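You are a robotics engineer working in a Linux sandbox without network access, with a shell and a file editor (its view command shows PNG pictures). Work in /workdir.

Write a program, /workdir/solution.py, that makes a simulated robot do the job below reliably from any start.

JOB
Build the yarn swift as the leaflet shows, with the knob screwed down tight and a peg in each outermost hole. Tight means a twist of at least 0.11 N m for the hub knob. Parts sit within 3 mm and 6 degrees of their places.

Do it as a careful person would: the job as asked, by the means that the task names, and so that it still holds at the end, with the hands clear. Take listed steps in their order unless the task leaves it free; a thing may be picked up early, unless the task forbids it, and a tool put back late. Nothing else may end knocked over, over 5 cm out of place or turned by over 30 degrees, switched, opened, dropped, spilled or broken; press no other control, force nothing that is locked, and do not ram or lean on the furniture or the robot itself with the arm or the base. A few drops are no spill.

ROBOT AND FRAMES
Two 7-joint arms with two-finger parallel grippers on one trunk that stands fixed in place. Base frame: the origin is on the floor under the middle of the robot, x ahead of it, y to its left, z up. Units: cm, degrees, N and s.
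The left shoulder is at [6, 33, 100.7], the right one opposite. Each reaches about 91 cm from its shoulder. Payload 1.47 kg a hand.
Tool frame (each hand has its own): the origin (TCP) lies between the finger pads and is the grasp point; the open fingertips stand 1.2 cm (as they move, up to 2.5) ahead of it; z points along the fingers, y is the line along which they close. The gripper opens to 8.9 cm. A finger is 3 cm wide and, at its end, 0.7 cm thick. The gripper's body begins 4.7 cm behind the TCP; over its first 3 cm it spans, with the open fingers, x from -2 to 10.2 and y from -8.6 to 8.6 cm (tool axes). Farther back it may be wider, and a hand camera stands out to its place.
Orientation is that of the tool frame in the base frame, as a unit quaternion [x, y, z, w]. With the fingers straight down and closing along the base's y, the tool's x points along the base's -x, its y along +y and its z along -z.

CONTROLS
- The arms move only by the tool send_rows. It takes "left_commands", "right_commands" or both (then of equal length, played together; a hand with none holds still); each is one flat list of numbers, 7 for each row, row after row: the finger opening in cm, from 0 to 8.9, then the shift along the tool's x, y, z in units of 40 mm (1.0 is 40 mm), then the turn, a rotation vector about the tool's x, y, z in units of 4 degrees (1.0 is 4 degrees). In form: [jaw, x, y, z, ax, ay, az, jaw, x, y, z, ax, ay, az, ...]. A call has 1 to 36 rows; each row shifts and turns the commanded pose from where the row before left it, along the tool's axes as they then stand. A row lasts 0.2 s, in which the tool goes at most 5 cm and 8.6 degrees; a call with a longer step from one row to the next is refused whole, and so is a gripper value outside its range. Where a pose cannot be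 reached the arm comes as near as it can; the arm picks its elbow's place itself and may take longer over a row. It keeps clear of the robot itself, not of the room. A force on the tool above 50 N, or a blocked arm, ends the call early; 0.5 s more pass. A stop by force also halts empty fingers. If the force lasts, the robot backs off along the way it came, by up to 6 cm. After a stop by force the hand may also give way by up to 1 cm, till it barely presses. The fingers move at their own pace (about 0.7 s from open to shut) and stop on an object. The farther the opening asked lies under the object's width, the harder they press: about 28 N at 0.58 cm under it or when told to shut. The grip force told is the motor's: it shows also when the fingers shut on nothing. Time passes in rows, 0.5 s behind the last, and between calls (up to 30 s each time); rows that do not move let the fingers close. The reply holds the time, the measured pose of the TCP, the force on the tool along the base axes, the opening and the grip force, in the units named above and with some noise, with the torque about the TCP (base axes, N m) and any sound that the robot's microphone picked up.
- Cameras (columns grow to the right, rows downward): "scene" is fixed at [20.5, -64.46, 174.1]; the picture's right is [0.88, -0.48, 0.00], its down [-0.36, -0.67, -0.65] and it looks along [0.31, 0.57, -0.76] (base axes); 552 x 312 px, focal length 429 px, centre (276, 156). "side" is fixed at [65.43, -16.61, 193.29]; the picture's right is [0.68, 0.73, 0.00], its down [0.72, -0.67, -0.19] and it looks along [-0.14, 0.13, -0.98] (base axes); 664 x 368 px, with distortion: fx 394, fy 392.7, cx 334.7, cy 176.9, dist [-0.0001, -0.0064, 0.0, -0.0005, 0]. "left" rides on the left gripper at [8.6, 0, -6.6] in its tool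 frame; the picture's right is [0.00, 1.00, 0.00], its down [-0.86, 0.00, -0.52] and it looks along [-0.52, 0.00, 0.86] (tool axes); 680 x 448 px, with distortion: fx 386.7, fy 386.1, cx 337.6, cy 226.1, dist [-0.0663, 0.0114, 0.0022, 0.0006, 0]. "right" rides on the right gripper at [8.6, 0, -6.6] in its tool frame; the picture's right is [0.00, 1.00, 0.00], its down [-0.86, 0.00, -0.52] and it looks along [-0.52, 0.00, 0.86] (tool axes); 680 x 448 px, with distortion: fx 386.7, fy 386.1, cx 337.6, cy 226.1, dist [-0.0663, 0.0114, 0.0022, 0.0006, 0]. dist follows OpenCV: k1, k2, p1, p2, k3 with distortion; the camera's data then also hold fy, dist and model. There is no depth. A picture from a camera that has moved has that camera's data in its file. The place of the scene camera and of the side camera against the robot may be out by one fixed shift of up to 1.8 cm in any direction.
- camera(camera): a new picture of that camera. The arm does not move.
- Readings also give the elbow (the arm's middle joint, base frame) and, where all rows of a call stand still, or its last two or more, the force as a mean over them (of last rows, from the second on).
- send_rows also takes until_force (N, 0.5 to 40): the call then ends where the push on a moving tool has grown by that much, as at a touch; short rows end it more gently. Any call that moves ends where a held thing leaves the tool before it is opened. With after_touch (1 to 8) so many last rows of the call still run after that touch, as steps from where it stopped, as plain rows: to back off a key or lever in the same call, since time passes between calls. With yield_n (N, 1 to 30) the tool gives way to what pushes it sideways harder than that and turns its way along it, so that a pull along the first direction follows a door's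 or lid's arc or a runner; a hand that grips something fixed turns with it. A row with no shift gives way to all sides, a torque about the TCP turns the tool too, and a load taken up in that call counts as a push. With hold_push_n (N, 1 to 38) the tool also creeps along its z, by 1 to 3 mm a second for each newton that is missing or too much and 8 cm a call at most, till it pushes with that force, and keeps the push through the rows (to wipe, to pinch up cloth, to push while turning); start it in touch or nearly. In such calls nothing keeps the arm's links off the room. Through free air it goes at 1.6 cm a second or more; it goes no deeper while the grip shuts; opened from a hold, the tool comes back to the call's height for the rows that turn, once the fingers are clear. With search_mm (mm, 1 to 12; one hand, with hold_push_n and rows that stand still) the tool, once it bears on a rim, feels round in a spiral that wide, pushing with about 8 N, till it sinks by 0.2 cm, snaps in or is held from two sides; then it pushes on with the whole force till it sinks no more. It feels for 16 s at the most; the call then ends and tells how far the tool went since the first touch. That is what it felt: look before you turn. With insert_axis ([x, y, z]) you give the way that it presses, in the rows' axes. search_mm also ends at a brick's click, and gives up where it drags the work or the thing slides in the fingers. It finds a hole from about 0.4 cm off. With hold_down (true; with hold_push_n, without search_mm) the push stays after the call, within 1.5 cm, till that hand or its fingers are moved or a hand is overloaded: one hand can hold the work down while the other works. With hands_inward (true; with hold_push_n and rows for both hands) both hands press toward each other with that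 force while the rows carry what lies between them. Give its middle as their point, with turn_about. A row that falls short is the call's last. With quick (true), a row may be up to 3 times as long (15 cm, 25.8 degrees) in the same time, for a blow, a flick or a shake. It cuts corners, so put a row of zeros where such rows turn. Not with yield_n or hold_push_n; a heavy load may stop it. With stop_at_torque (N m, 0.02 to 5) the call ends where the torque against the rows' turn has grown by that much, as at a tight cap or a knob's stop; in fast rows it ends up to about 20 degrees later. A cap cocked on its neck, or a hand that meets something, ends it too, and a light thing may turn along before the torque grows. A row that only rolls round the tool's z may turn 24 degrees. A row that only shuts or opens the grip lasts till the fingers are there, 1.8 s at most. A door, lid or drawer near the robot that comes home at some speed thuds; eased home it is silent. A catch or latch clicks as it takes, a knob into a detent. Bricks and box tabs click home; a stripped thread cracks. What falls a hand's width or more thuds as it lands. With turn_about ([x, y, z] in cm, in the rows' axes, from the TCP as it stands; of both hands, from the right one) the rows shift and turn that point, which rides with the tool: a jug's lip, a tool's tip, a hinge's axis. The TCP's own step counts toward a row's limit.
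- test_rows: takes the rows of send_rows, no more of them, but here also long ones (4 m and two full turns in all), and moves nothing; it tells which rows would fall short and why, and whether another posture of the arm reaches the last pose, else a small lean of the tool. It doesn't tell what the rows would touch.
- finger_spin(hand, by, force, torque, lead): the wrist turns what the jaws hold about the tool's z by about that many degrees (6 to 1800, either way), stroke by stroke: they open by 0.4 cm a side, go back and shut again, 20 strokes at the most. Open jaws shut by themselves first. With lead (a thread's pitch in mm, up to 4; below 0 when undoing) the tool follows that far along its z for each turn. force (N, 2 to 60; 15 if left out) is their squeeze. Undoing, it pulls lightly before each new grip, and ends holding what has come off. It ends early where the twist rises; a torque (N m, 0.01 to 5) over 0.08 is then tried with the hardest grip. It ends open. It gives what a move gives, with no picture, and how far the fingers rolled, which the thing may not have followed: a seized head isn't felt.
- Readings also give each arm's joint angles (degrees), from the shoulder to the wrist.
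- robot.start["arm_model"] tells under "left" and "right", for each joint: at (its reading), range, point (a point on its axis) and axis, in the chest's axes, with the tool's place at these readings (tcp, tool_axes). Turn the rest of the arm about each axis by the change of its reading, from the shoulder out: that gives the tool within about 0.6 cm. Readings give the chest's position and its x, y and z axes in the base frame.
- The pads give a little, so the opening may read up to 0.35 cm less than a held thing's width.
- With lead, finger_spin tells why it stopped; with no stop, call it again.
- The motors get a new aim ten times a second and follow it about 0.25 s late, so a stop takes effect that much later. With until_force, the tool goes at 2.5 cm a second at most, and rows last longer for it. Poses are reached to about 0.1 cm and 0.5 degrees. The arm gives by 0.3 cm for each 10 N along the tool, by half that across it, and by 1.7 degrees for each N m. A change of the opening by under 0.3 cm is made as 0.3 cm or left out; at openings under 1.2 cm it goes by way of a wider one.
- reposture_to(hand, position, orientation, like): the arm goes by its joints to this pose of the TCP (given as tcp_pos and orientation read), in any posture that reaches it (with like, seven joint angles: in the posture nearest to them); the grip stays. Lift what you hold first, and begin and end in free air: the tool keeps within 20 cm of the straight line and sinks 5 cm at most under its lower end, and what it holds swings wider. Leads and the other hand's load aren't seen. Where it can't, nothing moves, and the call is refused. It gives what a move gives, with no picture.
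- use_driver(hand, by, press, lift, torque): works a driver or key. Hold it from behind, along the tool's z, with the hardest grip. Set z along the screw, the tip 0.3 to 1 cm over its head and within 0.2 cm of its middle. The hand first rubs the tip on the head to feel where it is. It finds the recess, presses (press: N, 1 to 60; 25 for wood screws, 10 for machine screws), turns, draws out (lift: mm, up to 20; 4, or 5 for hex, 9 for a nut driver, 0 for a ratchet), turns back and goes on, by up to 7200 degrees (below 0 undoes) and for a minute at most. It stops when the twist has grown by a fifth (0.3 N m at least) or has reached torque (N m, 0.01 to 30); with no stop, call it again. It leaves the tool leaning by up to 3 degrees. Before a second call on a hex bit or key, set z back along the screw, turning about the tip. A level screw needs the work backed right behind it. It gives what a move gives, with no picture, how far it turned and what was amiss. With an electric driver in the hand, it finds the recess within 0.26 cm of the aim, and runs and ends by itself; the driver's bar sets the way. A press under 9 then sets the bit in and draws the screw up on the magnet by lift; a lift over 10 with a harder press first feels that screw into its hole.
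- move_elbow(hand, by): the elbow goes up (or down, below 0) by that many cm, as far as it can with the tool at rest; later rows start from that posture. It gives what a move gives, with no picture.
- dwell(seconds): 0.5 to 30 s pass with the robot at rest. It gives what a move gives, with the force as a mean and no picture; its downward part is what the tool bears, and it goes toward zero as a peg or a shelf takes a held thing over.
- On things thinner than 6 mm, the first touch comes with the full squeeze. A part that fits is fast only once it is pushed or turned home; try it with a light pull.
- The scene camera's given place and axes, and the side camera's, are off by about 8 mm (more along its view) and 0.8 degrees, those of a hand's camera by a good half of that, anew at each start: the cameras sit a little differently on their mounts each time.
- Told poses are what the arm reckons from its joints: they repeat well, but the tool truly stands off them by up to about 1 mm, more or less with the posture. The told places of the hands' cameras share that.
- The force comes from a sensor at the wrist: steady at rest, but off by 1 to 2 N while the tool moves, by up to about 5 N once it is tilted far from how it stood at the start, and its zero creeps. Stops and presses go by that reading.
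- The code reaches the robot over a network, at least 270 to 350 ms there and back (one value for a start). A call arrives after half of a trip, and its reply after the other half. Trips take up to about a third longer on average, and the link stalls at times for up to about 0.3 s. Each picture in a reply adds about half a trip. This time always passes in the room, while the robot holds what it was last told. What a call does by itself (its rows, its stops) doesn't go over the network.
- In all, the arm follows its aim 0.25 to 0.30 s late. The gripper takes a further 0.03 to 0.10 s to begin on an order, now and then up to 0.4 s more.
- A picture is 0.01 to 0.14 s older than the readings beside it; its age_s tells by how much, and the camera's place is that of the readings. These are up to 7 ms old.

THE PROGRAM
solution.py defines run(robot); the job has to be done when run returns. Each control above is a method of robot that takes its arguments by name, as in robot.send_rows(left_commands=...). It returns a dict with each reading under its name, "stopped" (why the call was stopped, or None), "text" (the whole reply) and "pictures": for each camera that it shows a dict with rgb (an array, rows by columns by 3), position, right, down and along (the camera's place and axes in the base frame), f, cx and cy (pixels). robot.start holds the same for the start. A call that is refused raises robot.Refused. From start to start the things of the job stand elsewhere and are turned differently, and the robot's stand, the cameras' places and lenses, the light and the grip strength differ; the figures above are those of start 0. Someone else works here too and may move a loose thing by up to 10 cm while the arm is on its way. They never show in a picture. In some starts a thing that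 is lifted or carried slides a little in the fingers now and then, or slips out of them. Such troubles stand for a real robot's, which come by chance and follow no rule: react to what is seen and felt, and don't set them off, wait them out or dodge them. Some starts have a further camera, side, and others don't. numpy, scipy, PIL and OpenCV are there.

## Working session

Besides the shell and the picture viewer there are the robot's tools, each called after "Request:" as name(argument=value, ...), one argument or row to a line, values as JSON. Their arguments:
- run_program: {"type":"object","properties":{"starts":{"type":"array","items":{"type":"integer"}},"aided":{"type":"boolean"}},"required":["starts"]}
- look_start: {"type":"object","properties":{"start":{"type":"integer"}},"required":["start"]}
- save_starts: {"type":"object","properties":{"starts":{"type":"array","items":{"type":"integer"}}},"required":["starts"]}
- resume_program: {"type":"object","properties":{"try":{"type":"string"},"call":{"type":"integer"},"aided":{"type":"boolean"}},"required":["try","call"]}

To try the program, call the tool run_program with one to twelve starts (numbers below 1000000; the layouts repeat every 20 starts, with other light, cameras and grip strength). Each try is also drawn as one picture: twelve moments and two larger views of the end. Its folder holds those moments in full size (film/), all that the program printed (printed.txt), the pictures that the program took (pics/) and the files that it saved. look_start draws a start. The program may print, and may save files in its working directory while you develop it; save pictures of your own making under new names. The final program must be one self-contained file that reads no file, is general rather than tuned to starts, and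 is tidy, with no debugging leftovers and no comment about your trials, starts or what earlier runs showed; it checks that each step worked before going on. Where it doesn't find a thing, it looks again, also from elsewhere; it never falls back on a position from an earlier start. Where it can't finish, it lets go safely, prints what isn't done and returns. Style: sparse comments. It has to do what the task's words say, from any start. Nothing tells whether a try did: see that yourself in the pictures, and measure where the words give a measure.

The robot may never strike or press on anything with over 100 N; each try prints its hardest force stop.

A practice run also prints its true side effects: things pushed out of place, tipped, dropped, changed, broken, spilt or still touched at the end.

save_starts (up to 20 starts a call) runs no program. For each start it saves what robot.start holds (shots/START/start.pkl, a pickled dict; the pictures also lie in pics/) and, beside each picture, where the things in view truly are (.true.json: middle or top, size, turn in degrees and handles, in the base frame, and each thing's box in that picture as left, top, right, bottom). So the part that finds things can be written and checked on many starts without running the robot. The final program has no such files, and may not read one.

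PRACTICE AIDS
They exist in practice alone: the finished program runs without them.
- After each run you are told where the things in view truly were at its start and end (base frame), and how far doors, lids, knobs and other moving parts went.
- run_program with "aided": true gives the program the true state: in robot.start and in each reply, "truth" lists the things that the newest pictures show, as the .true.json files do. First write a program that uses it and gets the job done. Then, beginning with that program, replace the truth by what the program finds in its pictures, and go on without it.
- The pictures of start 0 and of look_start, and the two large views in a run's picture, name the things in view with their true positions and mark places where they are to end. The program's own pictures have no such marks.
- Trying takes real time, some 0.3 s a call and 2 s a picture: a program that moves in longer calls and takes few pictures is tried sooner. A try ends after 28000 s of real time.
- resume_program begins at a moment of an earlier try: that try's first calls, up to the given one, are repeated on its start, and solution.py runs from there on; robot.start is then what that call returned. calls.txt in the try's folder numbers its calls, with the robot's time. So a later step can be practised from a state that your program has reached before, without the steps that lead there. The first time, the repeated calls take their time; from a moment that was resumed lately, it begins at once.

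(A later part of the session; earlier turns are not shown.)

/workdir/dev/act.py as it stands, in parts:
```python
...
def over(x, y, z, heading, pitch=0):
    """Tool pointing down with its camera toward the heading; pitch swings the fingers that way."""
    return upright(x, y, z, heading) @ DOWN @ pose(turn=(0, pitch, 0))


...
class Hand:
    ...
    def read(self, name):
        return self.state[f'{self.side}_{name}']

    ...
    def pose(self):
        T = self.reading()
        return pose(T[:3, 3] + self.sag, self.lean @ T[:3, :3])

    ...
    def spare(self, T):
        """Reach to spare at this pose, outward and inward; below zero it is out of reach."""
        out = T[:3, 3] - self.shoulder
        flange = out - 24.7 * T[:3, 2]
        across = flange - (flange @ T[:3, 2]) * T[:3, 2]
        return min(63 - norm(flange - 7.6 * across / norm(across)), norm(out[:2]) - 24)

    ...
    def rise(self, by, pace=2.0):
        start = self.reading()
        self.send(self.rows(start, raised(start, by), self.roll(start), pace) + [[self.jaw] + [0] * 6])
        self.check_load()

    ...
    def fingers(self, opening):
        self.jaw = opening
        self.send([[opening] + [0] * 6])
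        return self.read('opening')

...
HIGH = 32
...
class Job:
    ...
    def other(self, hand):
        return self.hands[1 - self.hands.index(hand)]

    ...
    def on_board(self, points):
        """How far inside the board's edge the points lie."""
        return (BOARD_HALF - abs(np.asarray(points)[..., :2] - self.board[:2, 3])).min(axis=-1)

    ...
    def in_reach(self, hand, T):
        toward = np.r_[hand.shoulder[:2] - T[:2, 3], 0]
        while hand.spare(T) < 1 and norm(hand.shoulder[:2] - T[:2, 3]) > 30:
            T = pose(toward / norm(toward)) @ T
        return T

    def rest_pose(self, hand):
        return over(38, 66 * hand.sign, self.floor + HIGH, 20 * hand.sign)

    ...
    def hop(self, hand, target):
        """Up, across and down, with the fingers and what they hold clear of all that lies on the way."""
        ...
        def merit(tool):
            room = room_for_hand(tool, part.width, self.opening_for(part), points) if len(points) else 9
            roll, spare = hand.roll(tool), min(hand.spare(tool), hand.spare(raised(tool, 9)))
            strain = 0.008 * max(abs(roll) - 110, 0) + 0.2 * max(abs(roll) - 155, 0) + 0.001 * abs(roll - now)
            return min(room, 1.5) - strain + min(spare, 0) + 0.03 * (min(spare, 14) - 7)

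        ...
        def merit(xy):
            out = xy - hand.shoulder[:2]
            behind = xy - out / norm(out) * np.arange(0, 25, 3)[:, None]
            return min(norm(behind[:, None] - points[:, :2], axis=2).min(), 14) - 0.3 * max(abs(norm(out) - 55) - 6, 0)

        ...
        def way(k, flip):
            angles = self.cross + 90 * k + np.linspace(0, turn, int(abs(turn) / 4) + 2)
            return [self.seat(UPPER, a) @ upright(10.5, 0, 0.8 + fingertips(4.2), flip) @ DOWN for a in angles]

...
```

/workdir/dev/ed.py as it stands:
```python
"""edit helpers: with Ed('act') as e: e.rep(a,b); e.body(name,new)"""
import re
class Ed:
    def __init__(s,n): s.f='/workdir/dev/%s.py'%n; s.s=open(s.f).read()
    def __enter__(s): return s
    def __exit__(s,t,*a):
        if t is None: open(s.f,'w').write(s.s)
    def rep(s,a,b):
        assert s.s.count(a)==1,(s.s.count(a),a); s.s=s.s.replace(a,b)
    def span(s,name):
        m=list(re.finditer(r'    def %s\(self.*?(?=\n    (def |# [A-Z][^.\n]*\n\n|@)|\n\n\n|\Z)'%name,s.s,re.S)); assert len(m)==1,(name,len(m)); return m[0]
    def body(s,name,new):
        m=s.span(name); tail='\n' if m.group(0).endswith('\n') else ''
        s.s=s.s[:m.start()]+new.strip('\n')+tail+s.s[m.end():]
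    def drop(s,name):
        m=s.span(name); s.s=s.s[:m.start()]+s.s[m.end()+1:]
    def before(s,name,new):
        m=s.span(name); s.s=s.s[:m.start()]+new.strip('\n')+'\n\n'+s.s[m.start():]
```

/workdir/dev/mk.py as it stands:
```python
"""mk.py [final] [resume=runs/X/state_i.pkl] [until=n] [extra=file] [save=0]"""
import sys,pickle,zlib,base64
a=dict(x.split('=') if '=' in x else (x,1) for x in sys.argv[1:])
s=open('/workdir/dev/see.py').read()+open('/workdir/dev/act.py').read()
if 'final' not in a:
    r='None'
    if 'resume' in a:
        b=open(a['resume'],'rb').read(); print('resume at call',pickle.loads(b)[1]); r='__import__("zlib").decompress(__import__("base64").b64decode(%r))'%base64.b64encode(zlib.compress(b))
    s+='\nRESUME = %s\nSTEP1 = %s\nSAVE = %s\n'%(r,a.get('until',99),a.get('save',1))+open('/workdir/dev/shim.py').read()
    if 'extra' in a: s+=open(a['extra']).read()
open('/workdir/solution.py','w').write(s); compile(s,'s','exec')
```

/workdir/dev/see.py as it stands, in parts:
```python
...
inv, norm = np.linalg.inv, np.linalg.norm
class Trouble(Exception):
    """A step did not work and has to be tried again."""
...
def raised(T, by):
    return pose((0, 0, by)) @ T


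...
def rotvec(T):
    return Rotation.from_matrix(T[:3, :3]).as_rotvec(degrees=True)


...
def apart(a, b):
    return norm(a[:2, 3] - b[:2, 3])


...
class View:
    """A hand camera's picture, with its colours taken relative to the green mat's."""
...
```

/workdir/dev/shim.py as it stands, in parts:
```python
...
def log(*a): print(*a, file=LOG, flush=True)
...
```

```bash
cd /workdir && python - <<'E'
import sys; sys.path.insert(0,'dev')
from ed import Ed
with Ed('act') as e:
    e.body('wound_up','''
    def winding(self):
        """How far the joints that turn about the arm's links have gone toward their stops at 175 degrees."""
        return max(abs(angle) for angle in self.read('joint angles')[:6:2])
''')
    e.rep('    def unwind(self, T):','    def reposture(self, T):')
    e.body('park','''
    def park(self, hand):
        if not hand.parked:
            self.unwind(hand, self.rest_pose(hand))
            hand.parked = True
''')
    e.body('travel','''
    def unwind(self, hand, target):
        """Goes to a pose high over the board and by the joints, which brings the arm back to its plain posture."""
        hand.rise(max(0.5, self.floor + HIGH - hand.pose()[2, 3]), pace=3)
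        with suppress(self.robot.Refused):
            hand.reposture(self.in_reach(hand, raised(target, max(0, self.floor + HIGH - target[2, 3]))))
        self.hop(hand, target)

    def travel(self, hand, target):
        """Hops to a pose, unless the tool has far to swing or the arm winds itself up on the way."""
        start = hand.pose()
        if hand.spare(target) < -2:
            raise Trouble(f'the {hand.side} hand cannot reach so far')
        if start[:3, 2] @ target[:3, 2] > 0.6:
            try:
                self.hop(hand, target)
                if hand.winding() < (160 if hand.part or apart(start, target) < 10 else 120):
                    return
            except OutOfReach:
                self.hop(hand, raised(start, 2))
        self.unwind(hand, target)
''')
    e.rep('''                hand.fingers(min(hand.read('opening') + 1.2, 8.9))
''','''                hand.fingers(min(hand.read('opening') + 1.2, 8.9))
                hand.rise(4)
''')
    e.rep('''        giver.rise(self.floor + HIGH - giver.pose()[2, 3], pace=3)
        giver.unwind(over(44, 20 * giver.sign, self.floor + HIGH, 0))
''','''        self.unwind(giver, over(44, 20 * giver.sign, self.floor + HIGH, 0))
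''')
    e.rep("cells = cells[self.on_board(cells) > 6]\n\n        def merit(xy):","cells = cells[self.on_board(cells) > 4 + part.height]\n\n        def merit(xy):")
E
grep -n "unwind\|reposture" dev/act.py dev/shim.py
cat > /tmp/x1.py <<'E'

_park = Job.park
FIRST = [1]
def park(self, hand):
    if FIRST and not hand.parked and hand.side == 'right':
        FIRST.pop(); self.hop(hand, self.rest_pose(hand)); hand.parked = True
    _park(self, hand)
Job.park = park
PLAN = ['mat', 'rack']
MODE = [None]
_wind = Hand.winding
def winding(self):
    return 0 if MODE[0] is None and not self.part else _wind(self)
Hand.winding = winding
_ins = Job.insert_peg
def insert_peg(self, hand, aim):
    if traceback.extract_stack()[-2].name == 'fit_peg' and PLAN:
        MODE[0] = PLAN.pop(0); log('    FORCED', MODE[0]); raise Trouble('forced ' + MODE[0])
    return _ins(self, hand, aim)
Job.insert_peg = insert_peg
_hole = View.hole
def hole(self, T, h, s):
    r = _hole(self, T, h, s)
    if traceback.extract_stack()[-2].name == 'rack_peg':
        log('    rack hole', r)
        if MODE[0] == 'mat': return None
    return r
View.hole = hole
E
python dev/mk.py resume=runs/029_start36/state_9.pkl extra=/tmp/x1.py
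```

```text
dev/act.py:150:    def reposture(self, T):
dev/act.py:154:        self.state = self.robot.reposture_to(hand=self.side, position=T[:3, 3].tolist(), like=[float(a) for a in like],
dev/act.py:293:            self.unwind(hand, self.rest_pose(hand))
dev/act.py:310:    def unwind(self, hand, target):
dev/act.py:314:            hand.reposture(self.in_reach(hand, raised(target, max(0, self.floor + HIGH - target[2, 3]))))
dev/act.py:329:        self.unwind(hand, target)
dev/act.py:521:        self.unwind(giver, over(44, 20 * giver.sign, self.floor + HIGH, 0))
resume at call 386
```

Request:
resume_program(
  try="029_start36",
  call=386,
  aided=true,
)

```text
start 36: the program ran to its end; ended at 1385 s after 191 calls; force stops 0; side effects: none; picture: runs/031_start36/film.png
truly, at the start (base frame, cm): swift foot middle [52.2, 14.3, 79.5], turned -133.0 degrees; hub spacer middle [39.9, -30.8, 76.4], turned -120.0 degrees; slip washer middle [41.3, -21.6, 76.3], turned 89.0 degrees; swift arm middle [52.0, 36.3, 76.2], turned 179.0 degrees; swift arm middle [52.1, 44.3, 76.2], turned 179.0 degrees; skein peg middle [50.9, -13.7, 80.1], turned 89.0 degrees; skein peg middle [58.9, -13.8, 80.1], turned 89.0 degrees; skein peg middle [50.8, -21.7, 80.1], turned 89.0 degrees; skein peg middle [58.8, -21.8, 80.1], turned 89.0 degrees; hub knob middle [60.8, -8.1, 76.5], turned -117.0 degrees; swift project board middle [51.2, 11.3, 75.4], turned -91.0 degrees
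truly, at the end (base frame, cm): swift foot middle [40.9, -0.3, 79.5], turned -141.0 degrees; swift arm middle [41.0, -0.3, 81.4], turned 7.0 degrees; swift arm middle [41.0, -0.3, 81.4], turned -84.0 degrees; skein peg middle [25.6, -2.2, 85.5], turned -18.0 degrees; skein peg middle [42.5, -15.7, 85.5], turned -97.0 degrees; skein peg middle [56.4, 1.5, 85.5], turned 21.0 degrees; skein peg middle [39.4, 15.1, 85.5], turned -65.0 degrees; hub knob middle [40.9, -0.3, 83.7], turned -97.0 degrees
Trying to put in peg 4: the right hand fell short of its pose
Trying to put in peg 4: forced mat
Trying to put in peg 4: the peg slipped out of the fingers
Trying to put in peg 4: forced rack
The yarn swift is built.
calls 576 clock 1385 real 440
```

```bash
cd /workdir && sed -E 's/ +/ /g; s/\[ /[/g; s/F \[[^]]*\]//; s/send_r //' runs/031_start36/log.txt | grep -v "see_hub\|in_hand\|refit\|look\|overview\|^ foot\|^ spacer\|^ washer\|^ arm\|^ knob\|see_arm\|any_way\|leaning\|^board" | cut -c1-120 | awk '/^ #404 /{on=1} /^ #425 /{on=0} /FORCED mat/{on=1} on' | grep -v "open 8.[89]"
```

```text
 #404 1044s r n=1 [58.78, -21.8, 85.2]  open 2.08 j [130, -62, -96, 105, -64, 78, 10] 
 #405 1046s r n=5 [58.74, -21.8, 88.25]  open 2.08 j [130, -60, -94, 103, -61, 80, 9] 
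 HELD peg [-0.01 0.12 5.03] tilt 0
 #407 1051s r n=18 [41.1, 11.86, 94.16]  open 2.08 j [175, -59, -91, 91, -59, 88, 78] 
 #408 1055s r n=17 [58.86, -21.89, 90.33]  open 2.05 j [130, -70, -84, 101, -70, 92, 13] 
 #409 1057s r n=7 [58.92, -21.92, 107.33]  open 2.05 j [138, -57, -76, 79, -59, 108, 6] 
 #410 1062s r n=16 [40.96, 11.82, 95.42]  open 2.05 j [175, -56, -92, 90, -55, 87, 76] 
!!! Trying to put in peg 4: the right hand fell short of its pose
 #411 1066s r n=17 [58.67, -22.04, 88.4]  open 2.08 j [129, -69, -87, 103, -68, 88, 12] 
 HELD peg [0.11 0.48 4.9 ] tilt 6
 rack hole [343.38 178.08]
 HELD peg [0.1 0.47 4.92] tilt 6
 #414 1069s r n=2 [58.88, -21.89, 87.5]  open 2.05 j [130, -73, -87, 99, -66, 89, 10] 
 HELD peg [0.05 0.42 4.87] tilt 1
 #416 1071s r n=2 [58.85, -21.9, 87.5]  open 2.08 j [130, -73, -87, 99, -66, 89, 10] 
 HELD peg [0.02 0.51 4.94] tilt 1
 #418 1078s r n=28 [58.86, -21.93, 85.18]  open 2.08 j [130, -74, -89, 100, -68, 87, 10] 
 HELD peg [0.07 0.43 4.86] tilt 0
 #420 1080s r n=1 [58.87, -21.93, 85.21]  open 3.26 j [130, -74, -90, 100, -68, 87, 10] 
 #421 1082s r n=5 [58.87, -21.93, 90.17]  open 3.26 j [131, -71, -85, 97, -64, 92, 9] 
 #422 1084s r n=7 [58.93, -22.01, 107.31]  open 3.26 j [139, -57, -78, 75, -53, 108, 4] 
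 #423 1089s repost r n=0 [38.0, -66.06, 107.23]  open 3.26 j [-40, -4, -6, 104, 0, 80, -25] 
 #424 1090s r n=2 [38.02, -66.03, 107.28]  open 3.26 j [-40, -4, -6, 104, 0, 80, -25] 
 FORCED mat
!!! Trying to put in peg 4: forced mat
 #450 1142s r n=18 [58.82, -21.87, 88.41]  open 2.05 j [-25, 24, 41, 107, -19, 57, 30] 
 HELD peg [0.1 -0.09 5.11] tilt 3
 rack hole [342.69 181.42]
 #452 1145s r n=8 [58.87, -21.85, 107.34]  open 2.05 j [-25, 17, 45, 83, -12, 85, 25] 
 #453 1148s repost r n=0 [54.97, -17.06, 107.3]  open 2.08 j [19, -18, -1, 150, 0, -12, -1] 
!!! ODD STOP stopped in row 12 (right hand): the held thing left the tool; the commanded pose is now the measured one
 #454 1151s r n=12 [54.98, -17.03, 81.25]  open 0.0 j [19, 35, -1, 149, 0, -64, 1] STOP stopped in row 12 (right hand): 
!!! Trying to put in peg 4: the peg slipped out of the fingers
 #455 1152s r n=1 [54.97, -17.05, 81.24]  open 1.22 j [19, 35, -1, 149, 0, -64, 1] 
 #456 1154s r n=4 [54.97, -17.06, 85.29]  open 1.22 j [19, 25, -1, 152, 0, -58, 0] 
 #457 1157s r n=9 [54.9, -17.05, 107.35]  open 1.22 j [18, -19, -1, 150, -1, -12, 1] 
 #458 1160s repost r n=0 [37.95, -66.03, 107.25]  open 1.22 j [-43, -4, -3, 104, 0, 80, -26] 
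 #459 1161s r n=2 [38.12, -66.1, 107.32]  open 1.22 j [-43, -3, -3, 103, 0, 80, -26] 
 #471 1183s r n=15 [44.62, -6.21, 111.21]  open 1.22 j [-28, -35, 53, 119, 19, 60, 20] 
 #473 1186s r n=6 [44.66, -26.27, 111.19]  open 1.22 j [-23, -41, 25, 134, 19, 59, -6] 
 peg ['[65. -17.51 75.86] hd -160.9 tilt 89.5']
 #475 1192s r n=10 [62.48, -18.06, 82.91]  open 3.87 j [-17, 37, 38, 98, -27, 55, 23] 
 #477 1194s r n=2 [62.48, -17.87, 83.09]  open 3.87 j [-17, 37, 38, 98, -27, 55, 23] 
 #479 1196s r n=2 [62.14, -18.01, 82.93]  open 3.87 j [-17, 36, 38, 99, -27, 54, 23] 
 #481 1198s r n=2 [62.13, -18.0, 81.42]  open 3.87 j [-16, 38, 37, 99, -28, 53, 24] 
 #482 1201s r n=12 [62.03, -18.0, 77.96]  open 3.87 j [-15, 41, 35, 100, -30, 49, 26] 
 #483 1202s r n=1 [62.03, -18.01, 77.98]  open 1.95 j [-15, 41, 35, 100, -30, 49, 26] 
 #484 1205s r n=11 [62.06, -17.91, 107.31]  open 1.95 j [-14, 27, 42, 70, -17, 89, 17] 
 #485 1208s repost r n=0 [43.99, -20.06, 107.27]  open 1.95 j [18, -15, 0, 115, 0, 80, 18] 
 #486 1209s r n=2 [44.05, -20.04, 107.37]  open 1.95 j [18, -15, 0, 115, 0, 80, 18] 
 #487 1210s r n=2 [44.02, -20.06, 107.84]  open 1.95 j [18, -15, 0, 114, 0, 81, 18] 
 #488 1213s repost r n=0 [37.61, -1.9, 107.24]  open 1.95 j [62, -32, -36, 154, 103, 47, 42] 
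 #489 1215s r n=2 [37.74, -2.01, 107.05]  open 1.95 j [62, -32, -36, 154, 103, 48, 42] 
 #490 1220s l n=20 [37.76, 0.06, 119.1]  open 3.87 j [-4, 3, 52, 78, -2, 101, -23] 
 #492 1222s l n=2 [37.99, -0.06, 119.21]  open 3.87 j [-5, 2, 52, 78, 0, 100, -23] 
 #494 1224s l n=2 [38.07, -0.07, 117.64]  open 3.87 j [-6, 0, 51, 83, 2, 97, -26] 
 #495 1227s l n=12 [38.06, -0.07, 114.22]  open 3.87 j [-6, -4, 49, 91, 5, 91, -28] 
 #496 1228s l n=1 [38.05, -0.07, 114.22]  open 2.05 j [-6, -4, 49, 91, 5, 91, -28] 
 #497 1230s r n=1 [37.69, -1.99, 107.06]  open 4.54 j [62, -32, -36, 154, 103, 48, 41] 
 #498 1232s r n=5 [35.64, -13.86, 107.5]  open 4.54 j [42, -49, -44, 163, 72, 55, 58] 
 #499 1233s r n=2 [35.62, -13.84, 108.01]  open 4.54 j [42, -50, -43, 162, 72, 55, 59] 
 #500 1236s repost r n=0 [37.95, -66.05, 107.3]  open 4.54 j [-42, -4, -3, 104, 0, 80, -26] 
 #501 1238s r n=2 [38.09, -66.09, 107.29]  open 4.54 j [-42, -4, -3, 104, 0, 80, -26] 
 #502 1239s l n=5 [38.11, -0.01, 117.18]  open 2.05 j [-6, -1, 50, 84, 3, 96, -26] 
 HELD peg [-0.05 -0.07 5.13] tilt 2
 #504 1244s l n=13 [39.33, 14.99, 94.21]  open 2.05 j [-23, -24, 47, 137, 20, 61, 17] 
 FORCED rack
!!! Trying to put in peg 4: forced rack
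 #505 1246s l n=6 [39.27, 15.0, 107.38]  open 2.05 j [-24, -28, 40, 118, 18, 84, 17] 
 #506 1249s repost l n=0 [55.03, 31.02, 107.31]  open 2.05 j [3, -24, -1, 155, 0, -11, 0] 
 #507 1252s l n=12 [54.88, 31.06, 81.31]  open 2.05 j [3, 34, -1, 154, 0, -68, 0] 
 #508 1255s l n=34 [54.85, 31.08, 80.38]  open 2.05 j [3, 36, -1, 153, 0, -69, 0] STOP stopped in row 9 (left hand): FOR
 #509 1256s l n=1 [54.86, 31.08, 80.39]  open 3.87 j [3, 36, -1, 153, 0, -69, 0] 
 #510 1258s l n=5 [54.9, 31.13, 86.41]  open 3.87 j [3, 20, -1, 158, 0, -58, 0] 
 #511 1260s l n=8 [54.94, 31.19, 107.47]  open 3.87 j [3, -24, -1, 155, 0, -10, 0] 
 #512 1263s repost l n=0 [38.01, 66.01, 107.33]  open 3.87 j [-40, -4, -5, 104, 0, 80, -25] 
 #513 1264s l n=2 [37.97, 66.09, 107.29]  open 3.87 j [-40, -4, -6, 104, 0, 80, -26] 
 #521 1280s l n=10 [56.57, 33.93, 111.42]  open 3.87 j [-25, -16, 21, 117, 9, 52, -8] 
 #523 1282s l n=7 [56.56, 9.78, 111.35]  open 3.87 j [-22, -4, 49, 105, -11, 55, 32] 
 #525 1284s l n=2 [56.58, 9.82, 111.84]  open 3.87 j [-22, -4, 49, 104, -10, 56, 32] 
 #526 1286s repost l n=0 [37.9, 66.14, 107.34]  open 3.87 j [-50, -4, 3, 104, 0, 80, -26] 
 #527 1288s l n=2 [38.14, 65.99, 107.28]  open 3.87 j [-49, -4, 4, 104, 0, 80, -26] 
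 peg ['[63.48 30.74 76.64] hd 162.8 tilt 84.6']
 #535 1309s l n=12 [60.92, 31.06, 82.9]  open 3.87 j [-18, 26, 22, 108, -13, 48, 7] 
 #537 1312s l n=2 [61.04, 30.96, 83.38]  open 3.87 j [-17, 26, 21, 108, -12, 49, 11] 
 #539 1314s l n=2 [60.93, 31.09, 81.68]  open 3.87 j [-17, 27, 21, 108, -13, 46, 11] 
 #540 1317s l n=12 [60.93, 31.16, 78.14]  open 3.87 j [-16, 31, 19, 109, -15, 42, 12] 
 #541 1318s l n=1 [60.89, 31.11, 78.2]  open 1.95 j [-16, 31, 19, 109, -15, 42, 12] 
 #542 1321s l n=11 [60.92, 31.12, 107.43]  open 1.95 j [-16, 16, 22, 81, -6, 85, 6] 
 #543 1323s repost l n=0 [43.98, 20.03, 107.26]  open 1.95 j [18, -15, 0, 115, 0, 80, 18] 
 #544 1324s l n=2 [43.98, 20.0, 107.35]  open 1.95 j [18, -15, 1, 115, 0, 80, 19] 
 #545 1326s l n=2 [44.03, 20.01, 107.86]  open 1.95 j [18, -15, 1, 114, 0, 81, 19] 
 #546 1329s repost l n=0 [37.71, 1.67, 107.3]  open 1.95 j [64, -30, -40, 154, 103, 51, 40] 
 #547 1330s l n=2 [37.81, 1.67, 107.01]  open 1.95 j [64, -30, -40, 154, 104, 51, 39] 
 #548 1335s r n=20 [38.3, 0.05, 118.82]  open 3.9 j [-4, 3, 52, 78, -3, 100, -22] 
 #550 1337s r n=2 [38.07, -0.11, 119.54]  open 3.9 j [-3, 4, 52, 76, -4, 102, -22] 
 #552 1339s r n=2 [38.11, -0.11, 117.87]  open 3.9 j [-4, 2, 51, 80, -2, 99, -23] 
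 #553 1342s r n=12 [38.11, -0.14, 114.59]  open 3.9 j [-5, -2, 50, 89, 1, 93, -26] 
 #554 1344s r n=1 [38.08, -0.12, 114.61]  open 2.05 j [-5, -2, 50, 89, 1, 93, -26] 
 #555 1345s l n=1 [37.77, 1.71, 107.01]  open 4.45 j [64, -30, -40, 154, 104, 51, 39] 
 #556 1347s l n=5 [35.96, 13.6, 107.04]  open 4.45 j [44, -47, -47, 162, 74, 58, 54] 
 #557 1348s l n=2 [35.98, 13.57, 107.57]  open 4.45 j [44, -47, -46, 162, 74, 57, 55] 
 #558 1351s repost l n=0 [37.98, 66.02, 107.24]  open 4.45 j [-42, -4, -4, 104, 0, 80, -26] 
 #559 1353s l n=2 [38.02, 65.98, 107.35]  open 4.45 j [-42, -4, -4, 104, 0, 80, -26] 
 #560 1354s r n=5 [38.11, -0.12, 117.55]  open 2.05 j [-4, 1, 51, 81, -1, 98, -24] 
 HELD peg [-0.03 0.07 5.34] tilt 0
 #562 1358s r n=12 [39.51, 14.93, 94.25]  open 2.05 j [21, 30, 44, 89, -22, 70, 63] 
 HELD peg [-0.06 0.09 5.36] tilt 0
 #564 1361s r n=2 [39.52, 15.1, 93.18]  open 2.05 j [21, 31, 44, 90, -22, 68, 63] 
 HELD peg [0.01 0.12 5.28] tilt 0
 #566 1368s r n=28 [39.5, 15.07, 90.96]  open 2.05 j [21, 32, 43, 92, -23, 65, 64] 
 HELD peg [0.05 0.1 5.37] tilt 0
 #568 1370s r n=1 [39.5, 15.08, 90.99]  open 3.26 j [21, 32, 43, 92, -23, 65, 64] 
 #569 1372s r n=5 [39.5, 15.12, 95.99]  open 3.26 j [21, 29, 44, 87, -20, 72, 63] 
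!!! The yarn swift is built.
!!! calls 576 clock 1385 real 440
```

```bash
cd /workdir && python - <<'E'
import sys; sys.path.insert(0,'dev')
from ed import Ed
with Ed('see') as e:
    e.rep('''

class OutOfReach(Trouble):
    """The arm came only near a pose."""
''','')
with Ed('act') as e:
    e.rep('''        if stopped:
            raise Trouble(self.state['stopped'])
        if norm(miss[:3, 3]) > 1 or norm(rotvec(miss)) > 4:
            raise OutOfReach(f'the {self.side} hand fell short of its pose')
''','''        if stopped or norm(miss[:3, 3]) > 1 or norm(rotvec(miss)) > 4:
            raise Trouble(f"the {self.side} hand fell short of its pose ({self.state['stopped'] or 'out of reach'})")
''')
    e.body('winding','''
    def wound_up(self):
        """Row by row the elbow drifts round, till the joints that roll the links come near their stops."""
        return max(abs(angle) for angle in self.read('joint angles')[:6:2]) > 120
''')
    e.body('unwind','''
    def unwind(self, hand, target):
        """Goes to a pose high over the board and by the joints, which brings the arm back to its plain posture."""
        hand.rise(max(0.5, self.floor + HIGH - hand.pose()[2, 3]), pace=3)
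        if hand.pose()[2, 3] > self.floor + 20:
            with suppress(self.robot.Refused):
                hand.reposture(self.in_reach(hand, raised(target, max(0, self.floor + HIGH - target[2, 3]))))
        self.hop(hand, target)
''')
    e.body('travel','''
    def travel(self, hand, target):
        if hand.spare(target) < -2:
            raise Trouble(f'the {hand.side} hand cannot reach so far')
        if hand.pose()[:3, 2] @ target[:3, 2] > 0.6:
            self.hop(hand, target)
        else:
            self.unwind(hand, target)
''')
    e.rep('''            self.park(self.other(hand))
        self.travel(hand, target)''','''            self.park(self.other(hand))
        if hand.wound_up():
            self.park(hand)
        self.travel(hand, target)''')
E
sed -n '/# Getting about/,/# Picking up/p' dev/act.py; diff old/see_v2.py dev/see.py; python dev/mk.py save=1
```

```text
    # Getting about

    def in_reach(self, hand, T):
        toward = np.r_[hand.shoulder[:2] - T[:2, 3], 0]
        while hand.spare(T) < 1 and norm(hand.shoulder[:2] - T[:2, 3]) > 30:
            T = pose(toward / norm(toward)) @ T
        return T

    def rest_pose(self, hand):
        return over(38, 66 * hand.sign, self.floor + HIGH, 20 * hand.sign)

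    def park(self, hand):
        if not hand.parked:
            self.unwind(hand, self.rest_pose(hand))
            hand.parked = True

    def hop(self, hand, target):
        """Up, across and down, with the fingers and what they hold clear of all that lies on the way."""
        start, points = hand.pose(), self.obstacles()
        line = np.linspace(start[:2, 3], target[:2, 3], 30)
        off = norm(points[:, None, :2] - line, axis=2).min(axis=1)
        hanging = [(14, -4.7), (hand.jaw / 2 + 5, 2.5)]
        if hand.part:
            body = apply(hand.held, np.vstack([hand.part.cloud, (0, 0, 0)]))
            hanging.append((norm(body[:, :2], axis=1).max() + 2.5, body[:, 2].max()))
        level = max(points[off < radius, 2].max(initial=self.floor + 1.6) + down + 1.3 for radius, down in hanging)
        up, above = (raised(T, max(0, level - T[2, 3])) for T in (start, target))
        way = [T for T, end in ((up, start), (above, target)) if T[2, 3] > end[2, 3]]
        hand.move(*way, target, pace=3.0 if hand.part else 4.5)

    def unwind(self, hand, target):
        """Goes to a pose high over the board and by the joints, which brings the arm back to its plain posture."""
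        hand.rise(max(0.5, self.floor + HIGH - hand.pose()[2, 3]), pace=3)
        if hand.pose()[2, 3] > self.floor + 20:
            with suppress(self.robot.Refused):
                hand.reposture(self.in_reach(hand, raised(target, max(0, self.floor + HIGH - target[2, 3]))))
        self.hop(hand, target)

    def travel(self, hand, target):
        if hand.spare(target) < -2:
            raise Trouble(f'the {hand.side} hand cannot reach so far')
        if hand.pose()[:3, 2] @ target[:3, 2] > 0.6:
            self.hop(hand, target)
        else:
            self.unwind(hand, target)

    def go(self, hand, target):
        if not self.other(hand).part:
            self.park(self.other(hand))
        if hand.wound_up():
            self.park(hand)
        self.travel(hand, target)

    def withdraw(self):
        """Sets down what is held and brings both hands up and aside."""
        for hand in sorted(self.hands, key=lambda hand: bool(hand.part)):
            if hand.part:
                self.put_back(hand)
            elif not hand.parked:
                hand.fingers(min(hand.read('opening') + 1.2, 8.9))
                hand.rise(4)
            self.park(hand)

    def hand_at_work(self):
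        return next((hand for hand in self.hands if not hand.parked), self.hands[self.troubles % 2])

    def facing(self, hand, T, headings=HEADINGS):
        """Of these headings the one nearest to the hand's present one that leaves the wrist room to turn."""
        now = hand.roll(hand.pose())
        rolls = np.array([hand.roll(over(*T[:3, 3], a)) for a in headings])
        return headings[np.argmin(abs(rolls - now) + 3 * np.maximum(abs(rolls) - 90, 0))]

    # Picking up
6a7
> from contextlib import suppress
```

Request:
run_program(
  starts=[40,41,42,43,44,45,46,47,48,49,56,58],
  aided=true,
)

```text
start 40: the program ran to its end; ended at 884 s after 341 calls; force stops 0; side effects: none; picture: runs/032_start40/film.png
truly, at the start (base frame, cm): swift foot middle [57.8, 19.4, 79.5], turned -76.0 degrees; hub spacer middle [63.2, -34.9, 76.4], turned -149.0 degrees; slip washer middle [47.0, -27.0, 76.3], turned 90.0 degrees; swift arm middle [57.0, 31.0, 76.2], turned -180.0 degrees; swift arm middle [57.0, 39.0, 76.2], turned -180.0 degrees; skein peg middle [56.5, -19.0, 80.1], turned 90.0 degrees; skein peg middle [64.5, -19.0, 80.1], turned 90.0 degrees; skein peg middle [56.5, -27.0, 80.1], turned 90.0 degrees; skein peg middle [64.5, -27.0, 80.1], turned 90.0 degrees; hub knob middle [42.0, -19.0, 76.5], turned 88.0 degrees; swift project board middle [56.5, 6.0, 75.4], turned -90.0 degrees
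truly, at the end (base frame, cm): swift foot middle [48.2, 1.6, 79.5], turned -104.0 degrees; hub spacer middle [48.2, 1.6, 79.0], turned -126.0 degrees; slip washer middle [48.2, 1.6, 80.3], turned 47.0 degrees; swift arm middle [48.2, 1.6, 81.4], turned 13.0 degrees; swift arm middle [48.2, 1.6, 81.4], turned 101.0 degrees; skein peg middle [33.1, -1.8, 85.5], turned -12.0 degrees; skein peg middle [63.4, 5.0, 85.5], turned 23.0 degrees; skein peg middle [51.3, -13.6, 85.5], turned 67.0 degrees; skein peg middle [45.2, 16.8, 85.5], turned 68.0 degrees; hub knob middle [48.2, 1.6, 83.7], turned 105.0 degrees
Trying to put on the spacer: the spacer is not where it was
The yarn swift is built.
calls 341 clock 884 real 1252

start 41: the program ran to its end; ended at 856 s after 342 calls; force stops 0; side effects: none; picture: runs/032_start41/film.png
truly, at the start (base frame, cm): swift foot middle [40.1, 9.8, 79.5], turned -134.0 degrees; hub spacer middle [43.8, -20.9, 76.4], turned 132.0 degrees; slip washer middle [35.9, -13.0, 76.3], turned 90.0 degrees; swift arm middle [43.7, 42.0, 76.2], turned -1.0 degrees; swift arm middle [45.8, 53.0, 76.2], turned -180.0 degrees; skein peg middle [45.3, -5.0, 80.1], turned 90.0 degrees; skein peg middle [53.3, -5.0, 80.1], turned 90.0 degrees; skein peg middle [45.4, -13.0, 80.1], turned 90.0 degrees; skein peg middle [53.4, -13.0, 80.1], turned 90.0 degrees; hub knob middle [49.4, 30.9, 76.5], turned -163.0 degrees; swift project board middle [45.3, 20.0, 75.4], turned -90.0 degrees; yarn swift leaflet middle [80.5, 14.7, 87.3], turned -99.0 degrees
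truly, at the end (base frame, cm): swift foot middle [37.1, 13.7, 79.5], turned -137.0 degrees; hub spacer middle [37.0, 13.7, 79.0], turned 159.0 degrees; slip washer middle [37.1, 13.6, 80.3], turned 144.0 degrees; swift arm middle [37.1, 13.7, 81.4], turned -17.0 degrees; swift arm middle [37.1, 13.7, 81.4], turned -105.0 degrees; skein peg middle [52.0, 9.2, 85.5], turned 106.0 degrees; skein peg middle [41.2, 28.7, 85.5], turned 139.0 degrees; skein peg middle [22.2, 18.1, 85.5], turned 174.0 degrees; skein peg middle [33.0, -1.3, 85.5], turned 30.0 degrees; hub knob middle [37.1, 13.7, 83.7], turned 170.0 degrees
Trying to put on the spacer: the spacer is not where it was
The yarn swift is built.
calls 342 clock 855 real 1153

start 42: the program ran to its end; ended at 753 s after 301 calls; force stops 0; side effects: none; picture: runs/032_start42/film.png
truly, at the start (base frame, cm): swift foot middle [34.2, 3.3, 79.5], turned -32.0 degrees; hub spacer middle [54.2, 2.7, 76.4], turned -136.0 degrees; slip washer middle [35.8, -30.3, 76.3], turned 90.0 degrees; swift arm middle [46.2, 17.8, 76.2], turned 175.0 degrees; swift arm middle [45.4, 35.8, 76.2], turned -180.0 degrees; skein peg middle [45.2, -22.2, 80.1], turned 90.0 degrees; skein peg middle [53.2, -22.1, 80.1], turned 90.0 degrees; skein peg middle [45.3, -30.2, 80.1], turned 90.0 degrees; skein peg middle [53.3, -30.1, 80.1], turned 90.0 degrees; hub knob middle [36.2, -15.6, 76.5], turned -53.0 degrees; swift project board middle [45.1, 2.8, 75.4], turned -90.0 degrees; yarn swift leaflet middle [81.0, -2.5, 87.3], turned -88.0 degrees
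truly, at the end (base frame, cm): swift foot middle [37.9, 3.2, 79.5], turned -51.0 degrees; hub spacer middle [37.9, 3.1, 79.0], turned -145.0 degrees; slip washer middle [37.9, 3.1, 80.3], turned 61.0 degrees; swift arm middle [38.0, 3.2, 81.4], turned 166.0 degrees; swift arm middle [37.9, 3.2, 81.4], turned 77.0 degrees; skein peg middle [53.0, -0.5, 85.5], turned 127.0 degrees; skein peg middle [41.4, 18.3, 85.5], turned -116.0 degrees; skein peg middle [22.9, 6.9, 85.5], turned -162.0 degrees; skein peg middle [34.6, -12.0, 85.5], turned 43.0 degrees; hub knob middle [37.9, 3.2, 83.7], turned -39.0 degrees
The yarn swift is built.
calls 301 clock 752 real 1119

start 43: the program ran to its end; ended at 726 s after 295 calls; force stops 0; side effects: none; picture: runs/032_start43/film.png
truly, at the start (base frame, cm): swift foot middle [47.7, 14.0, 79.5], turned 9.0 degrees; hub spacer middle [28.3, 19.2, 76.4], turned 84.0 degrees; slip washer middle [31.9, -20.4, 76.3], turned 91.0 degrees; swift arm middle [41.2, 37.8, 76.2], turned -179.0 degrees; swift arm middle [41.1, 45.8, 76.2], turned -179.0 degrees; skein peg middle [41.3, -12.2, 80.1], turned 91.0 degrees; skein peg middle [49.3, -12.1, 80.1], turned 91.0 degrees; skein peg middle [41.4, -20.2, 80.1], turned 91.0 degrees; skein peg middle [49.4, -20.1, 80.1], turned 91.0 degrees; hub knob middle [23.3, -4.3, 76.5], turned 74.0 degrees; swift project board middle [41.0, 12.8, 75.4], turned -89.0 degrees; yarn swift leaflet middle [74.8, 5.8, 87.3], turned -92.0 degrees
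truly, at the end (base frame, cm): swift foot middle [37.9, 10.0, 79.5], turned -2.0 degrees; hub spacer middle [37.9, 10.0, 79.0], turned 66.0 degrees; slip washer middle [37.9, 10.0, 80.3], turned 143.0 degrees; swift arm middle [37.9, 10.0, 81.4], turned 131.0 degrees; swift arm middle [38.0, 10.0, 81.4], turned 42.0 degrees; skein peg middle [26.5, -0.4, 85.5], turned -10.0 degrees; skein peg middle [48.2, -1.7, 85.5], turned 92.0 degrees; skein peg middle [49.4, 20.5, 85.5], turned 122.0 degrees; skein peg middle [27.7, 21.7, 85.5], turned 127.0 degrees; hub knob middle [37.9, 10.0, 83.7], turned 109.0 degrees
The yarn swift is built.
calls 295 clock 726 real 1037

start 44: the program ran to its end; ended at 790 s after 312 calls; force stops 0; side effects: none; picture: runs/032_start44/film.png
truly, at the start (base frame, cm): swift foot middle [45.0, 20.4, 79.5], turned -20.0 degrees; hub spacer middle [66.6, 5.5, 76.4], turned -97.0 degrees; slip washer middle [41.6, -20.0, 76.3], turned 90.0 degrees; swift arm middle [51.1, 38.1, 76.2], turned -180.0 degrees; swift arm middle [51.1, 46.1, 76.2], turned -180.0 degrees; skein peg middle [51.0, -11.9, 80.1], turned 90.0 degrees; skein peg middle [59.0, -11.8, 80.1], turned 90.0 degrees; skein peg middle [51.1, -19.9, 80.1], turned 90.0 degrees; skein peg middle [59.1, -19.8, 80.1], turned 90.0 degrees; hub knob middle [65.2, -11.1, 76.5], turned 142.0 degrees; swift project board middle [50.8, 13.1, 75.4], turned -90.0 degrees
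truly, at the end (base frame, cm): swift foot middle [42.9, 8.9, 79.5], turned -45.0 degrees; hub spacer middle [42.9, 8.8, 79.0], turned -87.0 degrees; slip washer middle [42.8, 8.9, 80.3], turned 48.0 degrees; swift arm middle [42.8, 8.9, 81.4], turned -13.0 degrees; swift arm middle [42.8, 8.9, 81.4], turned 78.0 degrees; skein peg middle [27.7, 12.4, 85.5], turned -31.0 degrees; skein peg middle [45.9, 24.1, 85.5], turned -144.0 degrees; skein peg middle [39.7, -6.4, 85.5], turned 39.0 degrees; skein peg middle [57.9, 5.3, 85.5], turned 129.0 degrees; hub knob middle [42.9, 8.9, 83.7], turned 172.0 degrees
The yarn swift is built.
calls 312 clock 790 real 1192

start 45: the program ran to its end; ended at 730 s after 289 calls; force stops 0; side effects: none; picture: runs/032_start45/film.png
truly, at the start (base frame, cm): swift foot middle [29.6, 10.3, 79.5], turned 95.0 degrees; hub spacer middle [31.4, -7.9, 76.4], turned -174.0 degrees; slip washer middle [31.9, -30.4, 76.3], turned 90.0 degrees; swift arm middle [38.7, 26.2, 76.2], turned 13.0 degrees; swift arm middle [41.7, 35.6, 76.2], turned -180.0 degrees; skein peg middle [41.3, -22.4, 80.1], turned 90.0 degrees; skein peg middle [49.3, -22.4, 80.1], turned 90.0 degrees; skein peg middle [41.4, -30.4, 80.1], turned 90.0 degrees; skein peg middle [49.4, -30.4, 80.1], turned 90.0 degrees; hub knob middle [46.6, -37.0, 76.5], turned -55.0 degrees; swift project board middle [41.3, 2.6, 75.4], turned -90.0 degrees
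truly, at the end (base frame, cm): swift foot middle [34.0, 9.4, 79.5], turned 84.0 degrees; hub spacer middle [33.9, 9.3, 79.0], turned -145.0 degrees; slip washer middle [34.0, 9.4, 80.3], turned 131.0 degrees; swift arm middle [34.0, 9.3, 81.4], turned -74.0 degrees; swift arm middle [34.0, 9.3, 81.4], turned 17.0 degrees; skein peg middle [38.2, -5.6, 85.5], turned 73.0 degrees; skein peg middle [19.2, 4.9, 85.5], turned 6.0 degrees; skein peg middle [48.8, 13.8, 85.5], turned -4.0 degrees; skein peg middle [29.9, 24.2, 85.5], turned 150.0 degrees; hub knob middle [34.0, 9.4, 83.7], turned 14.0 degrees
The yarn swift is built.
calls 289 clock 730 real 1140

start 46: the program ran to its end; ended at 856 s after 377 calls; force stops 0; side effects: none; picture: runs/032_start46/film.png
truly, at the start (base frame, cm): swift foot middle [52.4, -4.9, 79.5], turned -87.0 degrees; hub spacer middle [50.5, -37.4, 76.4], turned -102.0 degrees; slip washer middle [41.6, -32.3, 76.3], turned 90.0 degrees; swift arm middle [51.7, 25.7, 76.2], turned 180.0 degrees; swift arm middle [51.7, 33.7, 76.2], turned 180.0 degrees; skein peg middle [51.1, -24.3, 80.1], turned 90.0 degrees; skein peg middle [59.1, -24.3, 80.1], turned 90.0 degrees; skein peg middle [51.1, -32.3, 80.1], turned 90.0 degrees; skein peg middle [59.1, -32.3, 80.1], turned 90.0 degrees; hub knob middle [38.8, 9.5, 76.5], turned -130.0 degrees; swift project board middle [51.1, 0.7, 75.4], turned -90.0 degrees
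truly, at the end (base frame, cm): swift foot middle [46.9, -2.1, 79.5], turned -89.0 degrees; hub spacer middle [46.9, -2.1, 79.0], turned -65.0 degrees; slip washer middle [46.9, -2.1, 80.3], turned -175.0 degrees; swift arm middle [46.9, -2.1, 81.4], turned 120.0 degrees; swift arm middle [46.9, -2.1, 81.4], turned 31.0 degrees; skein peg middle [33.7, -10.1, 85.5], turned -19.0 degrees; skein peg middle [54.7, -15.5, 85.5], turned 74.0 degrees; skein peg middle [60.2, 5.9, 85.5], turned -9.0 degrees; skein peg middle [39.2, 11.4, 85.5], turned 95.0 degrees; hub knob middle [46.9, -2.1, 83.7], turned 167.0 degrees
Trying to put on the arm with the notch up: the arm with the notch up slipped out of the fingers
Trying to put on the arm with the notch down: the arm with the notch down slipped out of the fingers
The yarn swift is built.
calls 377 clock 856 real 1143

start 47: the program ran to its end; ended at 930 s after 390 calls; force stops 0; side effects: none; picture: runs/032_start47/film.png
truly, at the start (base frame, cm): swift foot middle [58.0, -0.6, 79.5], turned -9.0 degrees; hub spacer middle [38.1, 20.5, 76.4], turned 167.0 degrees; slip washer middle [41.7, -19.5, 76.3], turned 91.0 degrees; swift arm middle [49.2, 30.4, 76.2], turned -14.0 degrees; swift arm middle [50.8, 46.6, 76.2], turned -179.0 degrees; skein peg middle [51.1, -11.4, 80.1], turned 91.0 degrees; skein peg middle [59.1, -11.3, 80.1], turned 91.0 degrees; skein peg middle [51.2, -19.4, 80.1], turned 91.0 degrees; skein peg middle [59.2, -19.3, 80.1], turned 91.0 degrees; hub knob middle [54.2, -23.8, 76.5], turned 149.0 degrees; swift project board middle [50.8, 13.6, 75.4], turned -89.0 degrees
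truly, at the end (base frame, cm): swift foot middle [43.0, 9.2, 79.5], turned -2.0 degrees; slip washer middle [43.0, 9.2, 80.3], turned 32.0 degrees; swift arm middle [43.0, 9.1, 81.4], turned 162.0 degrees; swift arm middle [43.0, 9.1, 81.4], turned 74.0 degrees; skein peg middle [28.2, 13.8, 85.5], turned -52.0 degrees; skein peg middle [47.3, 24.0, 85.5], turned -140.0 degrees; skein peg middle [38.7, -5.8, 85.5], turned 29.0 degrees; skein peg middle [57.7, 4.5, 85.5], turned 123.0 degrees; hub knob middle [43.0, 9.2, 83.7], turned -158.0 degrees
Trying to put on the arm with the notch up: the arm with the notch up slipped out of the fingers
Trying to put on the arm with the notch down: the arm with the notch down slipped out of the fingers
The yarn swift is built.
calls 390 clock 930 real 1356

start 48: the program ran to its end; ended at 1554 s after 726 calls; force stops 0; side effects: none; picture: runs/032_start48/film.png
truly, at the start (base frame, cm): swift foot middle [45.5, 17.7, 79.5], turned -119.0 degrees; hub spacer middle [53.1, -5.2, 76.4], turned -86.0 degrees; slip washer middle [46.4, -21.1, 76.3], turned 89.0 degrees; swift arm middle [63.3, 37.0, 76.2], turned 1.0 degrees; swift arm middle [57.1, 44.7, 76.2], turned 179.0 degrees; skein peg middle [56.0, -13.2, 80.1], turned 89.0 degrees; skein peg middle [64.0, -13.3, 80.1], turned 89.0 degrees; skein peg middle [55.9, -21.2, 80.1], turned 89.0 degrees; skein peg middle [63.9, -21.3, 80.1], turned 89.0 degrees; hub knob middle [59.0, -27.9, 76.5], turned -126.0 degrees; swift project board middle [56.2, 11.8, 75.4], turned -91.0 degrees
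truly, at the end (base frame, cm): swift foot middle [46.1, 3.2, 79.5], turned -143.0 degrees; hub spacer middle [46.0, 3.2, 79.0], turned -82.0 degrees; slip washer middle [46.0, 3.2, 80.3], turned 41.0 degrees; swift arm middle [46.1, 3.2, 81.4], turned -14.0 degrees; swift arm middle [46.1, 3.1, 81.4], turned 75.0 degrees; skein peg middle [61.1, -0.6, 85.5], turned 133.0 degrees; skein peg middle [31.1, 6.9, 85.5], turned 178.0 degrees; skein peg middle [17.5, -6.4, 5.6], turned -10.0 degrees; skein peg middle [42.2, -11.9, 85.4], turned 81.0 degrees; hub knob middle [46.1, 3.2, 83.7], turned -96.0 degrees
Trying to put in peg 4: the arms on the hub are not seen well
Trying to put in peg 4: the check failed
Trying to put in peg 4: the peg has not been found
Trying to put in peg 4: the peg has not been found
Trying to put in peg 4: the peg has not been found
Trying to put in peg 4: the peg has not been found
Trying to put in peg 4: the peg has not been found
Not done: put in peg 4
calls 726 clock 1553 real 2126

start 49: the program ran to its end; ended at 774 s after 318 calls; force stops 0; side effects: none; picture: runs/032_start49/film.png
truly, at the start (base frame, cm): swift foot middle [42.7, 26.8, 79.5], turned 126.0 degrees; hub spacer middle [33.4, 11.4, 76.4], turned -72.0 degrees; slip washer middle [32.0, -17.0, 76.3], turned 90.0 degrees; swift arm middle [42.0, 41.0, 76.2], turned -180.0 degrees; swift arm middle [42.0, 49.0, 76.2], turned -180.0 degrees; skein peg middle [41.5, -9.0, 80.1], turned 90.0 degrees; skein peg middle [49.5, -9.0, 80.1], turned 90.0 degrees; skein peg middle [41.5, -17.0, 80.1], turned 90.0 degrees; skein peg middle [49.5, -17.0, 80.1], turned 90.0 degrees; hub knob middle [55.4, -19.0, 76.5], turned -84.0 degrees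; swift project board middle [41.5, 16.0, 75.4], turned -90.0 degrees; yarn swift leaflet middle [76.3, 10.3, 87.3], turned -91.0 degrees
truly, at the end (base frame, cm): swift foot middle [45.1, 10.8, 79.5], turned 99.0 degrees; hub spacer middle [45.1, 10.7, 79.0], turned -88.0 degrees; slip washer middle [45.1, 10.8, 80.3], turned 141.0 degrees; swift arm middle [45.1, 10.8, 81.4], turned 38.0 degrees; swift arm middle [45.1, 10.8, 81.4], turned 126.0 degrees; skein peg middle [36.0, 23.3, 85.5], turned 83.0 degrees; skein peg middle [57.3, 20.2, 85.5], turned 13.0 degrees; skein peg middle [32.8, 1.3, 85.5], turned -13.0 degrees; skein peg middle [54.1, -1.8, 85.5], turned 81.0 degrees; hub knob middle [45.1, 10.8, 83.7], turned -50.0 degrees
The yarn swift is built.
calls 318 clock 774 real 1115

start 56: the program ran to its end; ended at 848 s after 345 calls; force stops 0; side effects: none; picture: runs/032_start56/film.png
truly, at the start (base frame, cm): swift foot middle [52.3, 14.3, 79.5], turned -133.0 degrees; hub spacer middle [39.9, -30.8, 76.4], turned -120.0 degrees; slip washer middle [41.3, -21.6, 76.3], turned 89.0 degrees; swift arm middle [52.0, 36.3, 76.2], turned 179.0 degrees; swift arm middle [52.1, 44.3, 76.2], turned 179.0 degrees; skein peg middle [50.9, -13.7, 80.1], turned 89.0 degrees; skein peg middle [58.9, -13.8, 80.1], turned 89.0 degrees; skein peg middle [50.8, -21.7, 80.1], turned 89.0 degrees; skein peg middle [58.8, -21.8, 80.1], turned 89.0 degrees; hub knob middle [60.8, -8.1, 76.5], turned -117.0 degrees; swift project board middle [51.2, 11.3, 75.4], turned -91.0 degrees
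truly, at the end (base frame, cm): swift foot middle [44.6, 6.1, 79.5], turned -147.0 degrees; hub spacer middle [44.6, 6.0, 79.0], turned -81.0 degrees; slip washer middle [44.6, 6.1, 80.3], turned 54.0 degrees; swift arm middle [44.6, 6.0, 81.4], turned 81.0 degrees; swift arm middle [44.6, 6.0, 81.4], turned -10.0 degrees; skein peg middle [42.1, -9.3, 85.5], turned 29.0 degrees; skein peg middle [29.3, 8.6, 85.5], turned -50.0 degrees; skein peg middle [47.0, 21.3, 85.5], turned 48.0 degrees; skein peg middle [59.9, 3.4, 85.5], turned 129.0 degrees; hub knob middle [44.6, 6.1, 83.7], turned -94.0 degrees
Trying to put on the arm with the notch down: the arm with the notch down is not where it was
The yarn swift is built.
calls 345 clock 847 real 1228

start 58: the program ran to its end; ended at 819 s after 328 calls; force stops 0; side effects: none; picture: runs/032_start58/film.png
truly, at the start (base frame, cm): swift foot middle [58.4, 10.8, 79.5], turned -180.0 degrees; hub spacer middle [40.1, -9.8, 76.4], turned 103.0 degrees; slip washer middle [35.9, -19.2, 76.3], turned 90.0 degrees; swift arm middle [44.5, 28.9, 76.2], turned -161.0 degrees; swift arm middle [46.4, 46.7, 76.2], turned 180.0 degrees; skein peg middle [45.5, -11.3, 80.1], turned 90.0 degrees; skein peg middle [53.5, -11.4, 80.1], turned 90.0 degrees; skein peg middle [45.4, -19.3, 80.1], turned 90.0 degrees; skein peg middle [53.4, -19.4, 80.1], turned 90.0 degrees; hub knob middle [62.4, 0.7, 76.5], turned 10.0 degrees; swift project board middle [45.7, 13.7, 75.4], turned -90.0 degrees
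truly, at the end (base frame, cm): swift foot middle [38.1, 9.5, 79.5], turned 155.0 degrees; hub spacer middle [38.1, 9.6, 79.0], turned 118.0 degrees; slip washer middle [38.1, 9.6, 80.3], turned 132.0 degrees; swift arm middle [38.2, 9.6, 81.4], turned 109.0 degrees; swift arm middle [38.2, 9.6, 81.4], turned 19.0 degrees; skein peg middle [43.1, -5.1, 85.5], turned 48.0 degrees; skein peg middle [23.5, 4.5, 85.5], turned -31.0 degrees; skein peg middle [52.8, 14.7, 85.5], turned 98.0 degrees; skein peg middle [33.2, 24.3, 85.5], turned 127.0 degrees; hub knob middle [38.1, 9.5, 83.7], turned -6.0 degrees
Trying to put on the spacer: the spacer is not where it was
The yarn swift is built.
calls 328 clock 819 real 1130
```

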